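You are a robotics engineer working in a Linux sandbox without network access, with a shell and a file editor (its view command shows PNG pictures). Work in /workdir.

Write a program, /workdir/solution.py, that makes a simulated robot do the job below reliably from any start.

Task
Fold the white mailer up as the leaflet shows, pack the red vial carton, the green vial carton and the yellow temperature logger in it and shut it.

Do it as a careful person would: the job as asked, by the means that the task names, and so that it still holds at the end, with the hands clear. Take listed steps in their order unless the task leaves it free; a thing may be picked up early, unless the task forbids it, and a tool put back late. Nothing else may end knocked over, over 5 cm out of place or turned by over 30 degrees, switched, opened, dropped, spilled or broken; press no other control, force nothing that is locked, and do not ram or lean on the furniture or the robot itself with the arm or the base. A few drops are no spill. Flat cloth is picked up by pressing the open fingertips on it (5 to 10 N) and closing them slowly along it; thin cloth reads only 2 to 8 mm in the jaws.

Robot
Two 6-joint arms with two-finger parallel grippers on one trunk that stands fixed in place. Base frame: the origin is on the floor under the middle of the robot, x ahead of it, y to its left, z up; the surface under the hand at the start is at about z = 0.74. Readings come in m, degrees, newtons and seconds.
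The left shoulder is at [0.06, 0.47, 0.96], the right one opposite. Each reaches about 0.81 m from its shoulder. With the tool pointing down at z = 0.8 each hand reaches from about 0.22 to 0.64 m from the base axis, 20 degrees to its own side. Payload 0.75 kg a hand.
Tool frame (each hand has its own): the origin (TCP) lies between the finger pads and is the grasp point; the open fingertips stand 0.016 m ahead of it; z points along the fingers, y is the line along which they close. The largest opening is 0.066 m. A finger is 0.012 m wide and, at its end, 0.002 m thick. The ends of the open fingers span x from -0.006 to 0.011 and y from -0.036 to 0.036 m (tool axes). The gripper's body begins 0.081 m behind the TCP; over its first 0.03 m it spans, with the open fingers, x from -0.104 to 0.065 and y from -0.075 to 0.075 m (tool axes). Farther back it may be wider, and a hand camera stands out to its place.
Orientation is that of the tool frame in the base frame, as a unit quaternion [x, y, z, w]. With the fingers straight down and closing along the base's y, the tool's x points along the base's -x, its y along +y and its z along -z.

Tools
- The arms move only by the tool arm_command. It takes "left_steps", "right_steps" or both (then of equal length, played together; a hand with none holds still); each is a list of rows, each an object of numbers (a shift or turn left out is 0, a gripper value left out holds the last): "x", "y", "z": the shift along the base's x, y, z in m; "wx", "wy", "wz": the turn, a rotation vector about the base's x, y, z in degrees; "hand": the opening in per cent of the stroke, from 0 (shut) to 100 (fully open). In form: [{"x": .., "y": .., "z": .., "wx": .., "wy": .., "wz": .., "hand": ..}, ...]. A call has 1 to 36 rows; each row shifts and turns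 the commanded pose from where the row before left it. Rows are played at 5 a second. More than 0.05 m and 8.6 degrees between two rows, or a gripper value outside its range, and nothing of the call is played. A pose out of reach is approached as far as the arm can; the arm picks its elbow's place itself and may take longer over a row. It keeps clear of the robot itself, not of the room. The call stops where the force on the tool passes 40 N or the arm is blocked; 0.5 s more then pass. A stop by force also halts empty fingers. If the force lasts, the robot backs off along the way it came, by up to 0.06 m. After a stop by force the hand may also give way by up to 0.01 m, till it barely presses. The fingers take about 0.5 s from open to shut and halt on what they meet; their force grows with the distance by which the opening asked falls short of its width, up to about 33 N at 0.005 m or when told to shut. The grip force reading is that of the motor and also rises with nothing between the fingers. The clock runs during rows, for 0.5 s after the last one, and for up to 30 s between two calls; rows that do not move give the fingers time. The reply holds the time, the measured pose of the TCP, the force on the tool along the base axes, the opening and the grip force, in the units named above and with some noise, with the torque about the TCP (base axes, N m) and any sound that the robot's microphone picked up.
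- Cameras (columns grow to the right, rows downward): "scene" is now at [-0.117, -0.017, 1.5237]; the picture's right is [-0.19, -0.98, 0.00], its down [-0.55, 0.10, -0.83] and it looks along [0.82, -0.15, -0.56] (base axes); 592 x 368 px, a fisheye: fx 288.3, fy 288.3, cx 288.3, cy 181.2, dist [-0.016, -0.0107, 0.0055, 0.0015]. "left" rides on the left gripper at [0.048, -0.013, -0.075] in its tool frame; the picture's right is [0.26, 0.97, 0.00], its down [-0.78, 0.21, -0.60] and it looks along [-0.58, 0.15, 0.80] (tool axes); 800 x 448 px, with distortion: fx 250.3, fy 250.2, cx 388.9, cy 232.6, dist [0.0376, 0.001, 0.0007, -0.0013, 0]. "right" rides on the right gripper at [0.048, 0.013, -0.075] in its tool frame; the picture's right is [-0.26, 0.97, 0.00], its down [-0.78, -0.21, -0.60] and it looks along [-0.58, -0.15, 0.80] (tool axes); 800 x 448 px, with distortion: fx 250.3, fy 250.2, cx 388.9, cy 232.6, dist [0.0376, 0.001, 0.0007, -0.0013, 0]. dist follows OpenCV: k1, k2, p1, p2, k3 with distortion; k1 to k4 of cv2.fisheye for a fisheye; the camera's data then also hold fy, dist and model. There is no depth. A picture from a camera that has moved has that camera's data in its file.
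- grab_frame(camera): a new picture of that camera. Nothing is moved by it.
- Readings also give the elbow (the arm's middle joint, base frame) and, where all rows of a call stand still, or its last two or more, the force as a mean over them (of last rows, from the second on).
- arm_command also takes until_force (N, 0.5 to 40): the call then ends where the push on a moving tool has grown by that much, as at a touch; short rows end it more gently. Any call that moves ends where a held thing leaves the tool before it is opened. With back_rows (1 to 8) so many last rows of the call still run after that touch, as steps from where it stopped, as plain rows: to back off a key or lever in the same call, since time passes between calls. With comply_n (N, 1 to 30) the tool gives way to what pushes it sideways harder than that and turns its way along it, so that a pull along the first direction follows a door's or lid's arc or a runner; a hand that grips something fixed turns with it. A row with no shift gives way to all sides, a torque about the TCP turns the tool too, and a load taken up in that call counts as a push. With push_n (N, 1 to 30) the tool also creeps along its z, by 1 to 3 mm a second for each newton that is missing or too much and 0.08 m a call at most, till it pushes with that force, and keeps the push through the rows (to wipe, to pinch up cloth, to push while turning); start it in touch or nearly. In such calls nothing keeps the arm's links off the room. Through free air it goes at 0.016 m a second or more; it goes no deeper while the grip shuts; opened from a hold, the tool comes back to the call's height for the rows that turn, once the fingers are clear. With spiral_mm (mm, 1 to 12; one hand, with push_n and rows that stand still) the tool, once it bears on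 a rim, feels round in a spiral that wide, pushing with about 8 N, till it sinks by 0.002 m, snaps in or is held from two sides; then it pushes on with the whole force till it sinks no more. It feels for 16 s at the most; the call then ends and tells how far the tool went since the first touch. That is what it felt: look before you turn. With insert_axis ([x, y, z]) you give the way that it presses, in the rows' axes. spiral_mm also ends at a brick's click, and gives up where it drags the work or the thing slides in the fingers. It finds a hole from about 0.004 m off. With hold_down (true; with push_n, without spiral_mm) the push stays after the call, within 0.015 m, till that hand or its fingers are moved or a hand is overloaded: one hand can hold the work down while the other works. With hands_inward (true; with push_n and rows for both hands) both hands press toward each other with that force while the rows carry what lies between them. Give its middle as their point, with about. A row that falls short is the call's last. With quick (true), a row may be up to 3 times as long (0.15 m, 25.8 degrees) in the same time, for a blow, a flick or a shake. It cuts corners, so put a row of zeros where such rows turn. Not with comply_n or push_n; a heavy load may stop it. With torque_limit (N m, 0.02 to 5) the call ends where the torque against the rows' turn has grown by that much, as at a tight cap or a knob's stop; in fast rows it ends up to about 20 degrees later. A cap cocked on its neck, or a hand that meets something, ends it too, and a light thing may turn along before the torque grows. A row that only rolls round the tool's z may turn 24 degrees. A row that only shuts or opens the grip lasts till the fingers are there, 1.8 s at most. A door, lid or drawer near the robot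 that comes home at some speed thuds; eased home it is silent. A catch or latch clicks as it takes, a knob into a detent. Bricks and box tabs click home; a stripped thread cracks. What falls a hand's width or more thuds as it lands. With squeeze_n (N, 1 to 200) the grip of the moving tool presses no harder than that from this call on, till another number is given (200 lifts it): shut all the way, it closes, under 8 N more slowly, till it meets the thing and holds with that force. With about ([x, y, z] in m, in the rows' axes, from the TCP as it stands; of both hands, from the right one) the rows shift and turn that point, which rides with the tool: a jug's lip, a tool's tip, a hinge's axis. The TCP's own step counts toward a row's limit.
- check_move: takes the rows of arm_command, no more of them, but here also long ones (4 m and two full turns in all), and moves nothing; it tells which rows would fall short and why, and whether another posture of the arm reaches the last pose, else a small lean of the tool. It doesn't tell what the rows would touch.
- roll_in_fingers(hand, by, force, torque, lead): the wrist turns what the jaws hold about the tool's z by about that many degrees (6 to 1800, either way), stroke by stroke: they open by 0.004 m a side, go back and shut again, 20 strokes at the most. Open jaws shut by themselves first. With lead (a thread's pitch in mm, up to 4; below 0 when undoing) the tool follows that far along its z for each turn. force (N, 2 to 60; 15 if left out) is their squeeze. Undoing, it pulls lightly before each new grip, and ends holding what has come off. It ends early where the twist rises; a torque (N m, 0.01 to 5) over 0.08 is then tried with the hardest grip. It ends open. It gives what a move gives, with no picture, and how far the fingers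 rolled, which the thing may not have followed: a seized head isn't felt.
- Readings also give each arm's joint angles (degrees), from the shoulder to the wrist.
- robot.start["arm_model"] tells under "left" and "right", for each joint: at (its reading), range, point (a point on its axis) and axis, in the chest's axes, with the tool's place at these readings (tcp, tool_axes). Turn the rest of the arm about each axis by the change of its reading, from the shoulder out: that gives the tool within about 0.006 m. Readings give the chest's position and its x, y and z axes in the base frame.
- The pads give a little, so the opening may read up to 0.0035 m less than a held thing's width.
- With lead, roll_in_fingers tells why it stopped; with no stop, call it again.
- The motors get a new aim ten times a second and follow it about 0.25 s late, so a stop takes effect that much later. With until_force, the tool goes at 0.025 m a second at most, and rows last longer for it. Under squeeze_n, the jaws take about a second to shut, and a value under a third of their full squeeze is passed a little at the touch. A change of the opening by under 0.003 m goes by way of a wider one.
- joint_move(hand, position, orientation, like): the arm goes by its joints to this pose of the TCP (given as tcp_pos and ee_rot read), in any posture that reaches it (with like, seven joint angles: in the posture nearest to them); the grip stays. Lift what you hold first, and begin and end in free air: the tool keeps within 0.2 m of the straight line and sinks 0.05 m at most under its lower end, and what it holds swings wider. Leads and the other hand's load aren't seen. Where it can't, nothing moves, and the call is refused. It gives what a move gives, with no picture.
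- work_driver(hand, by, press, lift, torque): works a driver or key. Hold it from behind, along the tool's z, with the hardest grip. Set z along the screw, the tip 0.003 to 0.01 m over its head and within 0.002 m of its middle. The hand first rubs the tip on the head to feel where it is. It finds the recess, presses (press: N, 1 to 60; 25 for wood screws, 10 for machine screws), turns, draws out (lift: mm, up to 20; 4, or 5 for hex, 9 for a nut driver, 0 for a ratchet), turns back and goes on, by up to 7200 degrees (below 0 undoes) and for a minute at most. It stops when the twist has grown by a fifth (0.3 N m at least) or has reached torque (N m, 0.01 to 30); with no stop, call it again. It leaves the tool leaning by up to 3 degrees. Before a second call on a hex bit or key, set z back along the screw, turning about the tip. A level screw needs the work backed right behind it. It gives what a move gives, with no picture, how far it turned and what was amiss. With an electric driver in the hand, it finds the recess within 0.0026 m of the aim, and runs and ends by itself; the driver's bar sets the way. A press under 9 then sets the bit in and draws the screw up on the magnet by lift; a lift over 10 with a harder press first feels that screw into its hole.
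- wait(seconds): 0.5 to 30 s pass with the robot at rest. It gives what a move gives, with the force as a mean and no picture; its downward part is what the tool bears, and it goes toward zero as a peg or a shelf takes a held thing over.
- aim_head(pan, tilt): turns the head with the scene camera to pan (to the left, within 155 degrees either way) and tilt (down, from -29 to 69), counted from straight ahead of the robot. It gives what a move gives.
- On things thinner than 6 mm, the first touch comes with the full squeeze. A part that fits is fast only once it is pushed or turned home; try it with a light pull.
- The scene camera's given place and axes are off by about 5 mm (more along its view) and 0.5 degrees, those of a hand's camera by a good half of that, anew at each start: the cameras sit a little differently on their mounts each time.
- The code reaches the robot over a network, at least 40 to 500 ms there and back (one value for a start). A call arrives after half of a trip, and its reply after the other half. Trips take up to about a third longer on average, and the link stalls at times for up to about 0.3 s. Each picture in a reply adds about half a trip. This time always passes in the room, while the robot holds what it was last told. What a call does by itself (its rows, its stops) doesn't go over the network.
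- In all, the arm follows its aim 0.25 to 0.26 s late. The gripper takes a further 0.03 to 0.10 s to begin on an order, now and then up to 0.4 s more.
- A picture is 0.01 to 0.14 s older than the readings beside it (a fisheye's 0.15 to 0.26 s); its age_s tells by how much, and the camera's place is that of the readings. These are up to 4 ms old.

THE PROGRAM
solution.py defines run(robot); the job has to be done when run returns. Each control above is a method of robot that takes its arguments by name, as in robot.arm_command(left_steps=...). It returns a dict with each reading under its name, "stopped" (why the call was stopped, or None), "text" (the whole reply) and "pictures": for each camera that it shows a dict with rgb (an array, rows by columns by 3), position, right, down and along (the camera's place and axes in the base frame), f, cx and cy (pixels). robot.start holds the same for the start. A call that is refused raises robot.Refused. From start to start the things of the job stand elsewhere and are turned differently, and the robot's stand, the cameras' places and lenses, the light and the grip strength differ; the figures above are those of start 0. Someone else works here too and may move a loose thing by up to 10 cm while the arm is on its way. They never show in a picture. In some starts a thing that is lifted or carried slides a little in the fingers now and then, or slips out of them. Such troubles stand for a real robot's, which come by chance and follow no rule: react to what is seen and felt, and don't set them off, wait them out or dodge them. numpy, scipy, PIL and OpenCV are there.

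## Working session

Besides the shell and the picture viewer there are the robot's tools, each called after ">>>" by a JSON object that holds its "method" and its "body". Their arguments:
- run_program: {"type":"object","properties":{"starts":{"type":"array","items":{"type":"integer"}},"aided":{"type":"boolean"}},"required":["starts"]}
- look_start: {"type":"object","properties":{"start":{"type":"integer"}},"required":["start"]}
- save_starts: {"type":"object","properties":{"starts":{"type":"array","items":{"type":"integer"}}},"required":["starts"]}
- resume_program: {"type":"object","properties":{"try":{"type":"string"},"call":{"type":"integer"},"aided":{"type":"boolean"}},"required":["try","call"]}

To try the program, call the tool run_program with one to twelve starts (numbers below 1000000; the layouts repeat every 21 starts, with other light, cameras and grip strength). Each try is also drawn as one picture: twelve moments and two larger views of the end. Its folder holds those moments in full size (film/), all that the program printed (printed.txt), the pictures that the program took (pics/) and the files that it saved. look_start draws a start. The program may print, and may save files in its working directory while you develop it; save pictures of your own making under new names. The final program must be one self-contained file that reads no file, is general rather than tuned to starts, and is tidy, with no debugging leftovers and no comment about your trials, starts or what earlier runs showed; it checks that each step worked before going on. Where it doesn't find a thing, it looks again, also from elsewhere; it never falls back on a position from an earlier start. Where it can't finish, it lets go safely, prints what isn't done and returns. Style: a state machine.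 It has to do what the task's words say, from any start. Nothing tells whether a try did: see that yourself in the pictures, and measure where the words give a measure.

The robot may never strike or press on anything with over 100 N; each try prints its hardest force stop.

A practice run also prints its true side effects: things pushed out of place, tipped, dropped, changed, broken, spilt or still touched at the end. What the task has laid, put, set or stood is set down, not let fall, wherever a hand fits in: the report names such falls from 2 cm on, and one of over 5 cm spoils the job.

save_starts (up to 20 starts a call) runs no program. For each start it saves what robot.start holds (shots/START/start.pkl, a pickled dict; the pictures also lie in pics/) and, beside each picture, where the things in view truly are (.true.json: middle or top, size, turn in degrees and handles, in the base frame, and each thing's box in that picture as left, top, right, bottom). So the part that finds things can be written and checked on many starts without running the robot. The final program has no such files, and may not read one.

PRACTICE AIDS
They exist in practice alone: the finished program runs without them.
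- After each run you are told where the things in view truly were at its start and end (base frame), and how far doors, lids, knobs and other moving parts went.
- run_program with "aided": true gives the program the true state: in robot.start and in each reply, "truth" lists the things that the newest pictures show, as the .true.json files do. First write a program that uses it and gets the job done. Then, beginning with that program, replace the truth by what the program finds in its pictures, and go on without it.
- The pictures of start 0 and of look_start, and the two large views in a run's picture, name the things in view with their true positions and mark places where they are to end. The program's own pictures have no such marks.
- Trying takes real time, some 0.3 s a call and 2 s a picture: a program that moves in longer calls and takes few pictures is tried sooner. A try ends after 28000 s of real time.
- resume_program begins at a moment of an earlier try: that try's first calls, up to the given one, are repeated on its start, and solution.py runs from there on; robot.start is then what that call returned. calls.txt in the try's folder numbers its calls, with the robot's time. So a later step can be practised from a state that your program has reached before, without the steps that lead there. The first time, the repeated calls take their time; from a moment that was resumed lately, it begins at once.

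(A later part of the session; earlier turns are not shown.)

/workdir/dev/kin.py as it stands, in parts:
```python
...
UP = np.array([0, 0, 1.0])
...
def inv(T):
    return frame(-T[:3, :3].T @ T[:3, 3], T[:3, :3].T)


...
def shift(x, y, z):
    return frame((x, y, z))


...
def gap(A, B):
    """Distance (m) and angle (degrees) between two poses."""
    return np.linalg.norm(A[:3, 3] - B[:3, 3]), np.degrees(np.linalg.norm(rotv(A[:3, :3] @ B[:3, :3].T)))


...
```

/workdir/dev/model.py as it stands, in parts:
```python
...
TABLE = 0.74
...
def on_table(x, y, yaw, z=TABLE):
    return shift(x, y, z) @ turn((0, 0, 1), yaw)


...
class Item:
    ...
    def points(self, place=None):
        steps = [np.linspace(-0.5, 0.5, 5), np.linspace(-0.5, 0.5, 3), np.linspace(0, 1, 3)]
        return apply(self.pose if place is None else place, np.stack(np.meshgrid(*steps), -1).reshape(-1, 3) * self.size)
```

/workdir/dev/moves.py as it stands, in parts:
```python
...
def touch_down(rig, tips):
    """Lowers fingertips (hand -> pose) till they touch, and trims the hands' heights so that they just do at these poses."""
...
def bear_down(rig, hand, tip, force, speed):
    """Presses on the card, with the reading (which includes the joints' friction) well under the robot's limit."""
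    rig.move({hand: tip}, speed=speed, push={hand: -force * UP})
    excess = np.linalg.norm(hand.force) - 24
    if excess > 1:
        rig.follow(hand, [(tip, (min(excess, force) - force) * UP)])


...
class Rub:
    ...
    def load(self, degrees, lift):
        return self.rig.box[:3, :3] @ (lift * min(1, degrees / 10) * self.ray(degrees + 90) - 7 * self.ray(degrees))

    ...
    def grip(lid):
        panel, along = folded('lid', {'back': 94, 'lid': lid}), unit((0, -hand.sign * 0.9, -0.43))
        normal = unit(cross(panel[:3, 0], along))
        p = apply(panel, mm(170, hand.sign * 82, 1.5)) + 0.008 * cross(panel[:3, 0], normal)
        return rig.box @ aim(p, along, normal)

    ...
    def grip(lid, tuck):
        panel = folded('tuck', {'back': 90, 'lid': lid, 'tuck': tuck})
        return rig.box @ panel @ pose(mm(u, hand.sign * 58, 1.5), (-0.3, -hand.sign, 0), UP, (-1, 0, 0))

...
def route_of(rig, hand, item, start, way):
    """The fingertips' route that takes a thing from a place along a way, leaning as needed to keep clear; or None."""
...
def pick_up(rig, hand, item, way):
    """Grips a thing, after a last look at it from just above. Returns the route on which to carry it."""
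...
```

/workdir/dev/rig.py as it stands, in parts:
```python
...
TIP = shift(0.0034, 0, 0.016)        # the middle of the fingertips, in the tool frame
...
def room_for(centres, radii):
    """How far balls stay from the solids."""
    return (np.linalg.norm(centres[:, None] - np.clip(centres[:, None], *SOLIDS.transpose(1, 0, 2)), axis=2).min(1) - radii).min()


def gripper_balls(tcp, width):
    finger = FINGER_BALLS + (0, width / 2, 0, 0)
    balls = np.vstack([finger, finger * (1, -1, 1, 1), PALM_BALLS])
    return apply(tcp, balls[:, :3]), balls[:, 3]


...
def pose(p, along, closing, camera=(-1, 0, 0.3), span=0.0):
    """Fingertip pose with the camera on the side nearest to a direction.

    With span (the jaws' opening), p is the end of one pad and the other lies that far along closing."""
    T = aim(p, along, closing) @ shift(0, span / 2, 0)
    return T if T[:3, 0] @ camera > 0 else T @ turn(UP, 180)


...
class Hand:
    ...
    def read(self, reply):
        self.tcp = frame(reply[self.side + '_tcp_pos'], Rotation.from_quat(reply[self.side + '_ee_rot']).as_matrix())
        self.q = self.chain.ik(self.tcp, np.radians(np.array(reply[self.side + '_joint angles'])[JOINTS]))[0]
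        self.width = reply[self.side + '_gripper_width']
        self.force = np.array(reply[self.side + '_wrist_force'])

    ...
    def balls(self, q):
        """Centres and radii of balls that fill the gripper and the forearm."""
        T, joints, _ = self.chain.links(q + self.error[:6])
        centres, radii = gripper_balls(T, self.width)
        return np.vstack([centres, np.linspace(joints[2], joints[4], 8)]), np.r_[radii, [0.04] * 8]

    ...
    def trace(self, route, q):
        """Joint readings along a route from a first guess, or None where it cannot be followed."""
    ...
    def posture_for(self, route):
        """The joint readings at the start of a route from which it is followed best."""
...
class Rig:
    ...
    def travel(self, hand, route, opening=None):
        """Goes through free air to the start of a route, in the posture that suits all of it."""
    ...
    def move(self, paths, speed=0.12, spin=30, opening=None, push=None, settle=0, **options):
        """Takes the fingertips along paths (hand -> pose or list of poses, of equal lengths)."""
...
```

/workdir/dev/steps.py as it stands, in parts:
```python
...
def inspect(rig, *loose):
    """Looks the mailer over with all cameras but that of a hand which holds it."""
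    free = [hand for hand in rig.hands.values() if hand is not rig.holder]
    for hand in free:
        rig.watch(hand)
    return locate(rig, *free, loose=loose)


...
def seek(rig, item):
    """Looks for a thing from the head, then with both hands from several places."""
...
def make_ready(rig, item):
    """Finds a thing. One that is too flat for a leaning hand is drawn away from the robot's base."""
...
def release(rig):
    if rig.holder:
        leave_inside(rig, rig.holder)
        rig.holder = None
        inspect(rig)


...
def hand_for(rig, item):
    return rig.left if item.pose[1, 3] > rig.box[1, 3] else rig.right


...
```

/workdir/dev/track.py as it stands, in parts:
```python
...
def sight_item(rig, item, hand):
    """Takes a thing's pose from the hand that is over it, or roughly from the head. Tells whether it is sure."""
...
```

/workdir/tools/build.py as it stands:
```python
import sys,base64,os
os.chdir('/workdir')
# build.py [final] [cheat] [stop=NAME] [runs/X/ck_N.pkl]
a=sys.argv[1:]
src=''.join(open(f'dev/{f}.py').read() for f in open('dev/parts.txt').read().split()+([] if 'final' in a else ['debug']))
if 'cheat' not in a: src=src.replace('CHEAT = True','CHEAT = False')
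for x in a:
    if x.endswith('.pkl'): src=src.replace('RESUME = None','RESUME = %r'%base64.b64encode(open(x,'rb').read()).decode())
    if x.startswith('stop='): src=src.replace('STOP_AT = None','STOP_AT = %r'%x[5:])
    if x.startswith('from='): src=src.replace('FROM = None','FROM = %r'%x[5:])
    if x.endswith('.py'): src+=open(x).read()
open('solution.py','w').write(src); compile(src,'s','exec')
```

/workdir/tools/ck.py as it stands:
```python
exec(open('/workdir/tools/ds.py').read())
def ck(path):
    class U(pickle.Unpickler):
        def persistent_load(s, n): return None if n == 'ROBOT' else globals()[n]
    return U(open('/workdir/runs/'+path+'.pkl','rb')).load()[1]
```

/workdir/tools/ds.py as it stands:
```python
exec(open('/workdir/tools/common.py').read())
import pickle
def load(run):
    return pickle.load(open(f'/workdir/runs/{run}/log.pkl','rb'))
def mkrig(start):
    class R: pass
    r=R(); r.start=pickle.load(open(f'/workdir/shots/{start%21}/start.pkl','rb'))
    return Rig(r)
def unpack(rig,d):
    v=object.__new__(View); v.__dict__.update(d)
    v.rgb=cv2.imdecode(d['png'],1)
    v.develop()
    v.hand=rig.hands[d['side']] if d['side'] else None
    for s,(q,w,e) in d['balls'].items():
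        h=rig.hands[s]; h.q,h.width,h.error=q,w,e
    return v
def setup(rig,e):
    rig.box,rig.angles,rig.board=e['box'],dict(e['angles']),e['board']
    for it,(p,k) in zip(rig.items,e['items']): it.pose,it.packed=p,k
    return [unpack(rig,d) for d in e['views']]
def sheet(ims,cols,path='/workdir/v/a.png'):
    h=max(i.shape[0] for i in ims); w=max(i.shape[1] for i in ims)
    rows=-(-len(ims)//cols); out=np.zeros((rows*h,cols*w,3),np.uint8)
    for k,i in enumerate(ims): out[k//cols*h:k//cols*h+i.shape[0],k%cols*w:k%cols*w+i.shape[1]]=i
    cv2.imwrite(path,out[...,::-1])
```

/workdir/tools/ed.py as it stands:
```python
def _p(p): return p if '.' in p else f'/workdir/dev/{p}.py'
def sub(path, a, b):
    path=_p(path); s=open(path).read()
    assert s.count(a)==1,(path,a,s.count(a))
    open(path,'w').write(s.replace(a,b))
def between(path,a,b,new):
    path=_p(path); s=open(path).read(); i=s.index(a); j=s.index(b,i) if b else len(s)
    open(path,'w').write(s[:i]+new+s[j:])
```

>>> {"method": "resume_program", "body": {"try": "102_start81", "call": 71, "aided": true}}

```text
start 81: the program ran to its end; ended at 240 s after 105 calls; force stops 0; side effects: none; picture: runs/106_start81/film.png
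truly, at the start (base frame, m): white mailer middle [0.273, -0.002, 0.741], turned -81.0 degrees; red vial carton middle [0.236, 0.288, 0.756], turned -62.0 degrees; white mailer inside top [0.277, -0.001, 0.743], turned -81.0 degrees; green vial carton middle [0.353, 0.308, 0.756], turned -100.0 degrees; yellow temperature logger middle [0.265, -0.378, 0.749], turned -57.0 degrees; white mailer right back ear middle [0.374, -0.101, 0.741], turned to 0.0 degrees (shut 90.0, open 0.0); white mailer right lid wing middle [0.457, -0.079, 0.741], turned to 0.0 degrees (shut 90.0, open 0.0); white mailer right outer wall middle [0.292, -0.125, 0.741], turned to -0.0 degrees (shut 90.0, open 0.0); white mailer right wall top middle [0.298, -0.16, 0.741], turned to 0.0 degrees (shut 90.0, open 0.0); white mailer right inner wall middle [0.303, -0.194, 0.741], turned to 0.0 degrees (shut 90.0, open 0.0); white mailer back wall middle [0.357, 0.012, 0.741], turned to -0.0 degrees (shut 90.0, open 0.0); white mailer lid middle [0.44, 0.025, 0.741], turned to -0.0 degrees (shut 90.0, open 0.0); white mailer tuck flap middle [0.519, 0.038, 0.741], turned to -0.0 degrees (shut 90.0, open 0.0); white mailer right front ear middle [0.207, -0.127, 0.741], turned to -0.0 degrees (shut 90.0, open 0.0); white mailer left lid wing middle [0.423, 0.129, 0.741], turned to 0.0 degrees (shut 90.0, open 0.0); white mailer front wall middle [0.188, -0.015, 0.741], turned to 0.0 degrees (shut 90.0, open 0.0)
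truly, at the end (base frame, m): white mailer middle [0.329, -0.04, 0.741], turned -96.0 degrees; red vial carton middle [0.26, 0.307, 0.756], turned 0.0 degrees; white mailer inside top [0.333, -0.041, 0.743], turned -96.0 degrees; green vial carton middle [0.517, 0.319, 0.756], turned -90.0 degrees; yellow temperature logger middle [0.275, -0.404, 0.749], turned -90.0 degrees; white mailer left inner wall middle [0.35, 0.153, 0.742], turned to -0.0 degrees (shut 90.0, open 0.0); white mailer right inner wall middle [0.309, -0.233, 0.742], turned to -0.0 degrees (shut 90.0, open 0.0); white mailer left wall top middle [0.347, 0.118, 0.742], turned to -0.0 degrees (shut 90.0, open 0.0); white mailer right wall top middle [0.312, -0.199, 0.742], turned to -0.0 degrees (shut 90.0, open 0.0); white mailer left outer wall middle [0.343, 0.084, 0.742], turned to 0.0 degrees (shut 90.0, open 0.0); white mailer right outer wall middle [0.316, -0.165, 0.742], turned to 0.0 degrees (shut 90.0, open 0.0); white mailer left front ear middle [0.258, 0.082, 0.742], turned to 0.0 degrees (shut 90.0, open 0.0); white mailer right back ear middle [0.401, -0.163, 0.742], turned to 0.0 degrees (shut 90.0, open 0.0); white mailer left back ear middle [0.425, 0.064, 0.742], turned to 0.1 degrees (shut 90.0, open 0.0); white mailer right front ear middle [0.234, -0.144, 0.742], turned to 0.0 degrees (shut 90.0, open 0.0); white mailer right lid wing middle [0.487, -0.163, 0.742], turned to 0.0 degrees (shut 90.0, open 0.0)
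truly, parts that move: white mailer right back ear turns from 90 (shut) to 0 (open) degrees: 0 at the start, 0 to 0 on the way, 0 at the end; white mailer right lid wing turns from 90 (shut) to 0 (open) degrees: 0 at the start, 0 to 0 on the way, 0 at the end; white mailer right outer wall turns from 90 (shut) to 0 (open) degrees: -0 at the start, -0 to -0 on the way, 0 at the end; white mailer right wall top turns from 90 (shut) to 0 (open) degrees: 0 at the start, 0 to 0 on the way, -0 at the end; white mailer right inner wall turns from 90 (shut) to 0 (open) degrees: 0 at the start, 0 to 0 on the way, -0 at the end; white mailer back wall turns from 90 (shut) to 0 (open) degrees: -0 at the start, -0 to -0 on the way, 0 at the end; white mailer lid turns from 90 (shut) to 0 (open) degrees: -0 at the start, -0 to -0 on the way, -0 at the end; white mailer tuck flap turns from 90 (shut) to 0 (open) degrees: -0 at the start, -0 to -0 on the way, -0 at the end
@71 END back wall 176 Rbe=0 Rwing=0 Router=0 Rtop=-0 Rinner=-0 back=0 lid=-0 tuck=-0 Rfe=0 Lwing=0 front=0 Linner=-0 Ltop=-0 Lbe=0 Louter=0 Lfe=0 cpu 11
```

```bash
cd /workdir && python3 tools/build.py && cat > tools/reach.py <<'E'
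exec(open('/workdir/tools/ck.py').read())
rig=ck('102_start81/ck_71')
k=int(sys.argv[1]); item=rig.items[k]; hand=rig.left if k<2 else rig.right
for o in rig.items:
    if o is not item: o.pose=None
for x in eval(sys.argv[2]):
    row=[]
    for y in eval(sys.argv[3]):
        s=''
        for yaw in (0,45,90,135):
            item.pose=on_table(x,y,yaw); spot=on_table(0.3,hand.sign*0.35-0.04,0)
            r=route_of(rig,hand,item,item.pose,[shift(0,0,0.04)@spot,spot])
            s+='.' if r is None else str(int(np.degrees(np.arccos(-r[1][2,2]))//10))
        row.append(s)
    print(x,row,flush=True)
E
(timeout 500 python3 tools/reach.py 0 "(0.16,0.18,0.2,0.22,0.24)" "(0.2,0.3,0.38)" > /tmp/r1.txt 2>&1 &) ; timeout 500 python3 tools/reach.py 0 "(0.3,0.45,0.55,0.6,0.64)" "(0.2,0.3,0.37,0.39,0.41)"; cat /tmp/r1.txt; python3 - <<'E'
import json
for s in range(21):
    T={}
    for c in ('scene','left','right'):
        t=json.load(open(f'/workdir/shots/{s}/pics/000_{c}.true.json')); t=t if isinstance(t,list) else t['things']
        T.update({x['name']:x for x in t})
    print(s,[tuple(round(v,2) for v in T[n]['centre'][:2]) for n in ('red vial carton','green vial carton','yellow temperature logger')],end='; ')
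E
```

```text
0.3 ['1111', '1111', '2111', '3122', '.343']
0.45 ['1111', '1111', '2111', '3222', '.343']
0.55 ['1111', '1111', '2111', '3221', '.343']
0.6 ['1111', '1110', '2111', '3221', '.343']
0.64 ['1111', '1114', '2112', '3232', '.333']
0.16 ['....', '....', '....']
0.18 ['4...', '4...', '....']
0.2 ['2232', '2232', '4.42']
0.22 ['2121', '2121', '4.41']
0.24 ['1111', '1111', '2.31']
0 [(0.32, 0.28), (0.44, 0.26), (0.35, -0.44)]; 1 [(0.31, 0.29), (0.52, 0.23), (0.28, -0.38)]; 2 [(0.33, 0.3), (0.53, 0.23), (0.39, -0.39)]; 3 [(0.34, 0.28), (0.43, 0.29), (0.35, -0.34)]; 4 [(0.33, 0.26), (0.44, 0.28), (0.31, -0.36)]; 5 [(0.31, 0.26), (0.52, 0.23), (0.48, -0.47)]; 6 [(0.28, 0.23), (0.49, 0.25), (0.23, -0.43)]; 7 [(0.33, 0.23), (0.52, 0.23), (0.25, -0.33)]; 8 [(0.41, 0.28), (0.47, 0.29), (0.46, -0.31)]; 9 [(0.37, 0.25), (0.48, 0.28), (0.45, -0.35)]; 10 [(0.3, 0.25), (0.42, 0.26), (0.43, -0.43)]; 11 [(0.21, 0.27), (0.33, 0.27), (0.46, -0.37)]; 12 [(0.32, 0.31), (0.39, 0.25), (0.4, -0.43)]; 13 [(0.24, 0.28), (0.41, 0.27), (0.45, -0.42)]; 14 [(0.32, 0.3), (0.42, 0.25), (0.28, -0.47)]; 15 [(0.4, 0.26), (0.57, 0.22), (0.34, -0.41)]; 16 [(0.24, 0.26), (0.49, 0.27), (0.25, -0.38)]; 17 [(0.3, 0.25), (0.38, 0.28), (0.31, -0.33)]; 18 [(0.24, 0.29), (0.35, 0.31), (0.27, -0.38)]; 19 [(0.36, 0.29), (0.42, 0.25), (0.42, -0.41)]; 20 [(0.24, 0.24), (0.4, 0.25), (0.44, -0.44)]; 
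```

```bash
cd /workdir && python3 - <<'E'
exec(open('/workdir/tools/ed.py').read())
between('moves', "def draw_out(rig, hand, item):", "def pick_up(", '''def drag_route(item, veer, side):
    """Fingertip poses to look at a thing, on the middle of its top (a button lies near one end), and drawn out."""
    top = np.maximum(item.pose[:3, 3], (0.17, -1, TABLE + item.size[2] + 0.001))
    on = pose(top, (-1.35, veer, -1), UP, camera=(0, side, 0))
    return [shift(0.06, -0.05 * veer, 0.06) @ on, on, shift(0.28 - top[0], min(0, 0.32 - top[1]), 0) @ on]


def draw_out(rig, hand, item):
    """Drags a thing away from the robot's base."""
    def room(style):
        return min(0.012, *(room_for(*gripper_balls(tip @ inv(TIP), 0.02)) for tip in drag_route(item, *style)))

    style = max(product((0, 0.5, 1), (hand.sign, -hand.sign)), key=room)
    rig.travel(hand, drag_route(item, *style), 0.04)
    sure = any(sight_item(rig, item, hand) for _ in range(3))
    over, on, drawn = drag_route(item, *style)
    if sure and gap(hand.tip, over)[0] < 0.04:
        rig.grip({hand: 0})
        rig.move({hand: shift(0.004, 0, 0.011) @ on}, speed=0.07, settle=2)
        touch_down(rig, {hand: shift(0, 0, 0.001) @ on})
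        bear_down(rig, hand, on, 7, 0.003)
        rig.move({hand: drawn}, speed=0.04, push={hand: hand.push})
        rig.move({hand: [shift(0, 0, 0.02) @ drawn, shift(0.02, 0, 0.07) @ drawn]})
        item.pose = drawn @ inv(on) @ item.pose


''')
between('steps', "def make_ready(rig, item):", "def release(rig):", '''def make_ready(rig, item):
    """Finds a thing, and draws it away from the robot's base where no hand gets over it."""
    limit = 0.235 if item.size[2] < 0.02 else 0.185      # a leaning hand can take a tall thing, but not a flat one
    seek(rig, item)
    for _ in range(3):
        if item.points()[:, 0].min() < limit:
            release(rig)
            draw_out(rig, hand_for(rig, item), item)
            inspect(rig)


''')
E
python3 tools/build.py && cat > tools/reach2.py <<'E'
exec(open('/workdir/tools/ck.py').read())
rig=ck('102_start81/ck_71')
for k,ys in ((0,(0.15,0.25,0.33,0.36,0.39)),(2,(-0.25,-0.35,-0.45,-0.53))):
  item=rig.items[k]; hand=rig.left if k<2 else rig.right
  for x in (0.15,0.18,0.21,0.26):
    row=[]
    for y in ys:
        item.pose=on_table(x,y,0)
        room=lambda style: min(0.012, *(room_for(*gripper_balls(tip @ inv(TIP), 0.02)) for tip in drag_route(item, *style)))
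        style = max(product((0, 0.5, 1), (hand.sign, -hand.sign)), key=room)
        r=drag_route(item,*style)
        try:
            q=hand.posture_for(r); path=hand.trace(r,q); arm=min(room_for(*hand.balls(p)) for p in path)
            row.append(f'{style} {room(style)*1e3:.0f}/{arm*1e3:.0f} j5 {np.degrees(np.abs(path[:,4]).min()):.0f}')
        except Trouble: row.append(f'{style} X')
    print(k,x,row)
E
python3 tools/reach2.py
```

```text
0 0.15 ['(1, -1) -2/-8 j5 103', '(1, -1) -2/-8 j5 91', '(1, -1) -2/-9 j5 83', '(1, -1) -2/-9 j5 80', '(1, -1) -2/-10 j5 77']
0 0.18 ['(1, -1) X', '(1, -1) 8/-4 j5 92', '(1, -1) 8/-4 j5 84', '(1, -1) 8/-4 j5 81', '(1, 1) 8/-3 j5 78']
0 0.21 ['(0, 1) 12/23 j5 85', '(0, 1) 12/22 j5 80', '(0, 1) 12/21 j5 77', '(0.5, 1) 12/23 j5 80', '(1, 1) 12/26 j5 82']
0 0.26 ['(0, 1) 12/73 j5 92', '(0, 1) 12/72 j5 86', '(0, 1) 12/23 j5 83', '(0.5, 1) 12/26 j5 87', '(1, 1) 12/26 j5 88']
2 0.15 ['(1, -1) 3/7 j5 65', '(1, -1) 3/6 j5 64', '(0.5, -1) 3/7 j5 67', '(0, -1) -1/-1 j5 67']
2 0.18 ['(1, -1) 11/16 j5 66', '(1, -1) 11/16 j5 66', '(0.5, -1) 10/17 j5 68', '(0, -1) -1/-1 j5 69']
2 0.21 ['(0, -1) 12/45 j5 79', '(0, -1) 12/45 j5 75', '(0, -1) 12/44 j5 73', '(0, -1) -1/-1 j5 73']
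2 0.26 ['(0, -1) 12/94 j5 86', '(0, -1) 12/93 j5 82', '(0, -1) 12/79 j5 80', '(0, -1) -1/-1 j5 81']
```

```bash
cd /workdir && python3 - <<'E'
exec(open('/workdir/tools/ed.py').read())
between('moves', "def drag_route(item, veer, side):", "    if sure and gap(hand.tip, over)", '''def drag_route(hand, item):
    """Fingertip poses to look at a thing, on the middle of its top (a button lies near one end), and drawn out."""
    top = np.maximum(item.pose[:3, 3], (0.17, -1, TABLE + item.size[2] + 0.001))
    veer = np.clip(15 * (top[1] - 0.32), 0, 1)      # away from the bench
    on = pose(top, (-1.35, veer, -1), UP, camera=(0, hand.sign, 0))
    return [shift(0.06, -0.05 * veer, 0.06) @ on, on, shift(0.28 - top[0], min(0, 0.32 - top[1]), 0) @ on]


def draw_out(rig, hand, item):
    """Drags a thing away from the robot's base."""
    rig.travel(hand, drag_route(hand, item), 0.04)
    sure = any(sight_item(rig, item, hand) for _ in range(3))
    over, on, drawn = drag_route(hand, item)
''')
E
python3 tools/build.py && sed -n 70,100p tools/dry.py && (timeout 560 python3 tools/dry.py 1,6,7,11,13,14,15,16,18,20 0.075 > /tmp/d1.txt 2>&1 &) ; timeout 560 python3 tools/dry.py 0,2,3,4,5,8,9,10,12,17,19 0.075 | cut -c1-420; cut -c1-420 /tmp/d1.txt
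```

```text
        import traceback; print(s,'TROUBLE again',t,[(f.name,f.lineno) for f in traceback.extract_tb(t.__traceback__)][1:])
    return rig
if __name__=='__main__':
    starts=range(21) if sys.argv[1]=='all' else [int(x) for x in sys.argv[1].split(',')]
    jit=float(sys.argv[2]) if len(sys.argv)>2 else 0
    ALL={}
    for s in starts:
        REC.clear(); t=time.time(); dry(s,jit,s)
        print(s,f'{time.time()-t:.0f}s',COUNT[0],' '.join(CARR),flush=True)
        for k,v in REC.items():
            if v<ALL.get(k,(9,))[0]: ALL[k]=(v,s)
    for k,(v,s) in sorted(ALL.items()):
        if v<{'deck':-0.012,'bench':0.002}.get(k[0],0.008): print(k,f'{v*1e3:.0f} @{s}')
0 23s 661 r>0.26,0.31,0 g>0.52,0.33,90 y>0.37,-0.47,0
2 22s 659 r>0.26,0.31,0 g>0.53,0.31,0 y>0.35,-0.47,0
3 22s 653 r>0.26,0.31,0 g>0.53,0.31,0 y>0.35,-0.47,0
4 22s 659 r>0.52,0.33,90 g>0.28,0.33,90 y>0.35,-0.47,0
5 21s 638 r>0.28,0.33,90 g>0.53,0.31,0
8 20s 642 r>0.28,0.36,90 y>0.52,-0.40,90
9 21s 642 r>0.28,0.33,90 y>0.52,-0.40,90
10 23s 657 r>0.26,0.31,0 g>0.52,0.33,90 y>0.52,-0.40,90
12 21s 626 g>0.26,0.31,0
17 21s 658 r>0.26,0.31,0 g>0.52,0.33,90 y>0.28,-0.40,90
19 23s 656 r>0.28,0.36,90 g>0.52,0.33,90 y>0.52,-0.40,90
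('item', 'back wall', 'bring/slide', 'l') -10 @3
('item', 'back wall', 'slide/touch_down', 'l') -8 @3
('item', 'red carton', 'pick_up/descend', 'l') -1 @12
1 20s 639 r>0.28,0.36,90 y>0.28,-0.40,90
6 19s 650 r>0.26,0.31,0 g>0.52,0.33,90
7 22s 668 r>0.28,0.33,90 g>0.53,0.31,0 y>0.28,-0.40,90
11 24s 672 r>0.26,0.31,0 g>0.52,0.33,90 y>0.40,-0.47,0
13 21s 642 r>0.28,0.33,90 g>0.52,0.33,90
14 21s 656 r>0.28,0.33,90 g>0.52,0.33,90 y>0.32,-0.47,0
15 23s 661 r>0.52,0.34,90 g>0.58,0.33,90 y>0.37,-0.47,0
16 21s 656 r>0.26,0.31,0 g>0.52,0.33,90 y>0.28,-0.40,90
18 21s 642 g>0.52,0.36,90 y>0.28,-0.40,90
20 22s 669 r>0.26,0.31,0 g>0.52,0.33,90 y>0.38,-0.47,0
('item', 'back wall', 'bring/slide', 'l') 7 @11
('item', 'back wall', 'draw_out/bear_down', 'l') -6 @20
('item', 'back wall', 'draw_out/bear_down', 'r') -4 @6
('item', 'back wall', 'draw_out/touch_down', 'l') -6 @20
('item', 'back wall', 'draw_out/touch_down', 'r') -4 @6
('item', 'back wall', 'make_ready/draw_out', 'l') -16 @20
('item', 'back wall', 'make_ready/draw_out', 'r') -7 @6
('item', 'back wall', 'pick_up/descend', 'l') -4 @11
('item', 'back wall', 'slide/touch_down', 'l') 8 @11
('item', 'red carton', 'pick_up/descend', 'l') 7 @15
```

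```bash
cd /workdir && cat dev/kin.py dev/view.py dev/calib.py; cat tools/build.py tools/lint.py
```

```text
import re
from collections import Counter
from itertools import product

import numpy as np
import cv2
from scipy.ndimage import gaussian_filter, map_coordinates
from scipy.spatial import cKDTree
from scipy.spatial.transform import Rotation

SIDES = ('left', 'right')
JOINTS = [0, 1, 3, 4, 5, 6]          # the readings list a fixed joint too
UP = np.array([0, 0, 1.0])


class Trouble(Exception):
    """A step did not work."""


# ---------------------------------------------------------------- geometry

def mm(*p):
    return np.array(p, float) / 1000


def unit(v):
    v = np.asarray(v, float)
    return v / np.linalg.norm(v)


def cross(a, b):
    return np.array([a[1] * b[2] - a[2] * b[1], a[2] * b[0] - a[0] * b[2], a[0] * b[1] - a[1] * b[0]])


def rotm(w):
    """Rotation matrix of a rotation vector in radians."""
    return cv2.Rodrigues(np.asarray(w, float).reshape(3, 1))[0]


def rotv(R):
    return Rotation.from_matrix(R[:3, :3]).as_rotvec()


def frame(p=(0, 0, 0), R=None):
    T = np.eye(4)
    T[:3, 3] = p
    if R is not None:
        T[:3, :3] = R
    return T


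def inv(T):
    return frame(-T[:3, :3].T @ T[:3, 3], T[:3, :3].T)


def apply(T, P):
    return np.asarray(P, float) @ T[:3, :3].T + T[:3, 3]


def turn(axis, degrees, point=(0, 0, 0)):
    """The motion that turns about an axis through a point."""
    R = rotm(unit(axis) * np.radians(degrees))
    return frame(point - R @ np.asarray(point, float), R)


def shift(x, y, z):
    return frame((x, y, z))


def blend(A, B, t):
    R = rotm(t * rotv(B[:3, :3] @ A[:3, :3].T)) @ A[:3, :3]
    return frame(A[:3, 3] + t * (B[:3, 3] - A[:3, 3]), R)


def gap(A, B):
    """Distance (m) and angle (degrees) between two poses."""
    return np.linalg.norm(A[:3, 3] - B[:3, 3]), np.degrees(np.linalg.norm(rotv(A[:3, :3] @ B[:3, :3].T)))


class Chain:
    """Kinematics of one arm, from the model that the robot reports."""

    def __init__(self, model, chest):
        self.at = np.radians(np.array(model['at'])[JOINTS])
        self.limits = np.radians(np.array(model['range'])[JOINTS])
        self.points = apply(chest, np.array(model['point'])[JOINTS])
        self.axes = np.array([chest[:3, :3] @ unit(model['axis'][j]) for j in JOINTS])
        self.tool = chest @ frame(model['tcp'], Rotation.from_matrix(np.array(model['tool_axes']).T).as_matrix())

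    def links(self, q):
        """Tool pose, and a point on each joint's axis with that axis."""
        R, t, points, axes = np.eye(3), np.zeros(3), [], []
        for p, a, d in zip(self.points, self.axes, q - self.at):
            points.append(R @ p + t)
            axes.append(R @ a)
            R = R @ rotm(a * d)
            t = points[-1] - R @ p
        return frame(t, R) @ self.tool, np.array(points), np.array(axes)

    def fk(self, q):
        return self.links(q)[0]

    def jacobian(self, q):
        T, points, axes = self.links(q)
        return T, np.vstack([np.cross(axes, T[:3, 3] - points).T, axes.T])

    def ik(self, target, q):
        """Joint angles nearest to q for a tool pose, and what is left of the error (m)."""
        scale = np.array([1, 1, 1, 0.2, 0.2, 0.2])
        for _ in range(60):
            T, J = self.jacobian(q)
            e = np.r_[target[:3, 3] - T[:3, 3], rotv(target[:3, :3] @ T[:3, :3].T)] * scale
            if np.linalg.norm(e) < 2e-5:
                break
            J = J * scale[:, None]
            d = np.linalg.solve(J.T @ J + (1e-6 + 0.01 * e @ e) * np.eye(6), J.T @ e)
            q = np.clip(q + d / max(1, np.abs(d).max() / 0.4), *self.limits.T)
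        return q, np.linalg.norm(e)


# ---------------------------------------------------------------- pictures

class View:
    """One picture with its lens and the camera pose that the robot reported."""

    def __init__(self, pic):
        self.rgb = np.asarray(pic['rgb'])
        self.height, self.width = self.rgb.shape[:2]
        axes = np.array([pic['right'], pic['down'], pic['along']], float).T
        self.reported = frame(pic['position'], Rotation.from_matrix(axes).as_matrix())
        self.pose = self.reported
        self.focal = np.array([pic['f'], pic.get('fy', pic['f'])], float)
        self.centre = np.array([pic['cx'], pic['cy']], float)
        self.dist = np.r_[pic.get('dist', []), np.zeros(5)][:5]
        self.fisheye = pic.get('model') == 'fisheye'
        self.develop()

    def develop(self):
        """Card is lighter than the table where it is lit, and warmer in colour where it is not."""
        rgb = gaussian_filter(self.rgb.astype(np.float32), (0.7, 0.7, 0))
        self.pale, self.bright = rgb.min(2), rgb.max(2)
        self.light = np.log(rgb.mean(2) + 8)
        self.card = self.light + 6 * np.log((rgb[..., 0] + rgb[..., 1] + 16) / (2 * rgb[..., 2] + 16))

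    def pixels(self, X):
        """Pixels of points given in the camera's frame."""
        z = np.maximum(X[..., 2], 1e-3)
        x, y, k = X[..., 0] / z, X[..., 1] / z, self.dist
        r2 = x * x + y * y
        if self.fisheye:
            r = np.sqrt(r2) + 1e-12
            t = np.arctan(r)
            s = t * (1 + k[0] * t ** 2 + k[1] * t ** 4 + k[2] * t ** 6 + k[3] * t ** 8) / r
            xd, yd = x * s, y * s
        else:
            r2 = np.minimum(r2, 20)
            s = 1 + k[0] * r2 + k[1] * r2 ** 2 + k[4] * r2 ** 3
            xd = x * s + 2 * k[2] * x * y + k[3] * (r2 + 2 * x * x)
            yd = y * s + k[2] * (r2 + 2 * y * y) + 2 * k[3] * x * y
        return np.stack([xd, yd], -1) * self.focal + self.centre

    def project(self, P):
        return self.pixels(apply(inv(self.pose), P))

    def inside(self, px, margin=3):
        return ((px[..., 0] > margin) & (px[..., 0] < self.width - 1 - margin)
                & (px[..., 1] > margin) & (px[..., 1] < self.height - 1 - margin))

    def rays(self, px):
        """Base-frame directions of pixels."""
        px = np.asarray(px, float).reshape(-1, 1, 2)
        K = np.array([[self.focal[0], 0, self.centre[0]], [0, self.focal[1], self.centre[1]], [0, 0, 1]])
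        if self.fisheye:
            xy = cv2.fisheye.undistortPoints(px, K, self.dist[:4].copy())
        else:
            xy = cv2.undistortPoints(px, K, self.dist)
        return np.c_[xy.reshape(-1, 2), np.ones(len(px))] @ self.pose[:3, :3].T

    def on_plane(self, px, z):
        d = self.rays(px)
        return self.pose[:3, 3] + d * ((z - self.pose[2, 3]) / np.minimum(d[:, 2], -1e-3))[:, None]

    def sample(self, image, px):
        return map_coordinates(image, [px[..., 1], px[..., 0]], order=1, mode='nearest')

    def normals(self, X, tangent, outward):
        """Pixels of edge points (camera frame) and the edges' outward normals in the picture."""
        px = self.pixels(X)
        t = self.pixels(X + 1e-3 * tangent) - px
        n = np.c_[t[:, 1], -t[:, 0]] / (np.linalg.norm(t, axis=1)[:, None] + 1e-9)
        side = ((self.pixels(X + 1e-3 * outward) - px) * n).sum(1)
        return px, n * np.where(side < 0, -1, 1)[:, None]

    def find_steps(self, image, px, n, reach, least, floor=None):
        """Along each normal, the strongest fall of the image (not to below floor): offsets, and which were found."""
        s = np.arange(-reach - 2, reach + 2.1, 0.5)
        line = self.sample(image, px[:, None] + n[:, None] * s[None, :, None])
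        fall = line[:, :-4] - line[:, 4:]
        if floor is not None:
            fall = np.where(np.c_[line[:, 8:], np.repeat(line[:, -1:], 4, 1)] > floor, fall, 0)
        k = np.clip(np.argmax(fall, 1), 1, fall.shape[1] - 2)
        i = np.arange(len(k))
        bend = fall[i, k - 1] - 2 * fall[i, k] + fall[i, k + 1]
        fine = 0.25 * (fall[i, k - 1] - fall[i, k + 1]) / np.where(bend < -1e-6, bend, -1e9)
        offset = s[2:-2][k] + np.clip(fine, -0.5, 0.5)
        return offset, (fall[i, k] > least) & (np.abs(offset) < reach) & self.inside(px)


def sample_edges(segments, spacing):
    """Points, tangents and outward normals along (start, end, outward) segments."""
    P, T, N = [], [], []
    for a, b, out in segments:
        a, b = np.asarray(a, float), np.asarray(b, float)
        n = max(1, int(np.linalg.norm(b - a) / spacing))
        for t in (np.arange(n) + 0.5) / n:
            P.append(a + t * (b - a))
            T.append(unit(b - a))
            N.append(out)
    return np.array(P), np.array(T), np.array(N, float)


def nudged(T, d):
    """A pose shifted by d[:3] and turned by d[3:] about its own origin, along the outer axes."""
    return frame(T[:3, 3] + d[:3], rotm(d[3:]) @ T[:3, :3])


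def fit_camera(view, pose, edges, image, reaches, sigma, least, floor=None):
    """Camera pose (in the edges' frame) that lays the model's edges on the picture's.

    Returns the pose, its information matrix, and the number of edge points that agree."""
    P, T, N = edges
    start, prior = pose, np.diag(1 / np.repeat(sigma, 3) ** 2)
    for reach in reaches:
        R = pose[:3, :3]
        X = apply(inv(pose), P)
        px, n = view.normals(X, T @ R, N @ R)
        offset, ok = view.find_steps(image, px, n, reach, least, floor)
        ok &= X[:, 2] > 0.02
        goal, n, Q = (px + n * offset[:, None])[ok], n[ok], P[ok]

        def misses(camera):
            return ((view.pixels(apply(inv(camera), Q)) - goal) * n).sum(1)

        for _ in range(4):
            r = misses(pose)
            J = np.stack([(misses(nudged(pose, d)) - r) / 1e-5 for d in np.eye(6) * 1e-5], 1)
            scale = 0.2 * reach + 0.1
            w = 1 / (scale ** 2 + r ** 2)
            info = J.T @ (J * w[:, None])
            away = np.r_[pose[:3, 3] - start[:3, 3], rotv(pose @ inv(start))]
            pose = nudged(pose, -np.linalg.solve(info + prior, J.T @ (w * r) + prior @ away))
    return pose, info, int((np.abs(misses(pose)) < 0.8).sum())


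def finger_edges(width, shape=None):
    """The outline of both fingertips as the hand's own camera sees it, in the tool frame."""
    far0, far1, near0, near1, pad, back, rise = FINGER if shape is None else shape
    segments = []
    for s in (-1, 1):
        y = width / 2
        segments += [((far0, s * (y + rise), 0.015), (far1, s * (y + pad), -0.012), (-1, 0, 0)),
                     ((near0, s * (y + rise + 0.002), 0.015), (near1, s * (y + back), -0.012), (1, s, 0))]
        segments += [((far0 + 0.002, s * (y + rise), 0.016), (near0 - 0.002, s * (y + rise), 0.016), (0, 0, 1))] * 3
    return sample_edges(segments, 0.0015)


FINGER = (-0.0018, -0.0111, 0.0085, 0.0144, 0.0026, 0.0124, 0.0002)


def fit_mount(view, mount, width, shape=None):
    """Where the camera sits on its hand, from the fingertips in its picture."""
    edges = P, T, N = finger_edges(width, shape)
    dark = -np.log(view.bright + 10)
    steps = np.arange(-0.009, 0.0091, 0.001)
    trials = np.stack(np.meshgrid(steps, steps, steps[::2]), -1).reshape(-1, 3)
    R = mount[:3, :3]
    X = apply(inv(mount), P)
    n = view.normals(X, T @ R, N @ R)[1]
    px = view.pixels(X[None] - trials[:, None])
    score = np.clip(view.sample(dark, px - 2 * n) - view.sample(dark, px + 2 * n), -0.3, 0.5).mean(1)
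    guess = mount @ frame(trials[np.argmax(score)])
    image = -np.minimum(view.bright, 140)
    return fit_camera(view, guess, edges, image, (5, 3, 2), (0.005, np.radians(0.02)), 4)


# ---------------------------------------------------------------- calibration on the flat blank

def sight_blank(view, box, wide=True):
    """Fits the flat blank in a hand's picture. Returns the camera's pose in its frame and the fit's weight."""
    floor = 0.55 * np.median(view.pale[view.pale > 45])
    reaches = (30, 20, 12, 8, 5, 3, 3) if wide else (10, 6, 4, 3, 3)
    pose, info, count = fit_camera(view, inv(box) @ view.pose, BLANK_EDGES, view.pale, reaches,
                                   (0.006, np.radians(1.5)), 14, min(floor, 48))
    return (pose, info) if count > 90 else None


def calibrate(hands, sightings, box):
    """Finds the arms' errors and the blank's place that agree best with all sightings."""
    from_x = lambda x: shift(0, 0, x[3]) @ box @ shift(x[0], x[1], 0) @ turn((0, 0, 1), np.degrees(x[2]))
    size = len(ERROR_SIGMA)
    play = np.diag(np.r_[[0.0007] * 3, [np.radians(0.15)] * 3] ** 2)
    weights = [np.linalg.cholesky(np.linalg.inv(4 * np.linalg.inv(info) + play)).T for _, _, info in sightings]

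    def residuals(x):
        errors = {hand: x[4 + size * i:4 + size * (i + 1)] for i, hand in enumerate(hands)}
        out = [x[:4] / (0.05, 0.05, 0.2, 0.002)] + [e / ERROR_SIGMA for e in errors.values()]
        for (view, pose, _), weight in zip(sightings, weights):
            model = inv(from_x(x)) @ view.hand.camera(view.q, errors[view.hand])
            out.append(weight @ np.r_[model[:3, 3] - pose[:3, 3], rotv(model @ inv(pose))])
        return np.concatenate(out)

    x = np.r_[np.zeros(4), np.concatenate([hand.error for hand in hands])]
    for _ in range(3):
        r = residuals(x)
        J = np.stack([(residuals(x + d) - r) / 1e-5 for d in np.eye(len(x)) * 1e-5], 1)
        w = 1 / np.sqrt(1 + (r / 3) ** 2)
        x = x - np.linalg.lstsq(J * w[:, None], r * w, rcond=None)[0]
    for i, hand in enumerate(hands):
        hand.error = x[4 + size * i:4 + size * (i + 1)]
    return from_x(x), float(np.sqrt(np.mean(residuals(x) ** 2)))
import sys,base64,os
os.chdir('/workdir')
# build.py [final] [cheat] [stop=NAME] [runs/X/ck_N.pkl]
a=sys.argv[1:]
src=''.join(open(f'dev/{f}.py').read() for f in open('dev/parts.txt').read().split()+([] if 'final' in a else ['debug']))
if 'cheat' not in a: src=src.replace('CHEAT = True','CHEAT = False')
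for x in a:
    if x.endswith('.pkl'): src=src.replace('RESUME = None','RESUME = %r'%base64.b64encode(open(x,'rb').read()).decode())
    if x.startswith('stop='): src=src.replace('STOP_AT = None','STOP_AT = %r'%x[5:])
    if x.startswith('from='): src=src.replace('FROM = None','FROM = %r'%x[5:])
    if x.endswith('.py'): src+=open(x).read()
open('solution.py','w').write(src); compile(src,'s','exec')
import ast,builtins,sys
src=open('/workdir/solution.py').read(); t=ast.parse(src)
defs=set(dir(builtins)); uses={}
for n in ast.walk(t):
    if isinstance(n,(ast.FunctionDef,ast.ClassDef)): defs.add(n.name)
    elif isinstance(n,ast.Name):
        if isinstance(n.ctx,ast.Store): defs.add(n.id)
        else: uses[n.id]=n.lineno
    elif isinstance(n,ast.arg): defs.add(n.arg)
    elif isinstance(n,ast.alias): defs.add((n.asname or n.name).split('.')[0])
    elif isinstance(n,ast.ExceptHandler) and n.name: defs.add(n.name)
    elif isinstance(n,ast.Attribute): uses.setdefault('.'+n.attr,n.lineno)
print('undefined',{k:v for k,v in uses.items() if k not in defs and k[0]!='.'})
print('unused',[n.name for n in ast.walk(t) if isinstance(n,ast.FunctionDef) and n.name not in uses and '.'+n.name not in uses and n.name[0]!='_'])
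print('long',[i+1 for i,l in enumerate(src.split('\n')) if len(l)>120][:60] if 'dev only' not in src else '')
```

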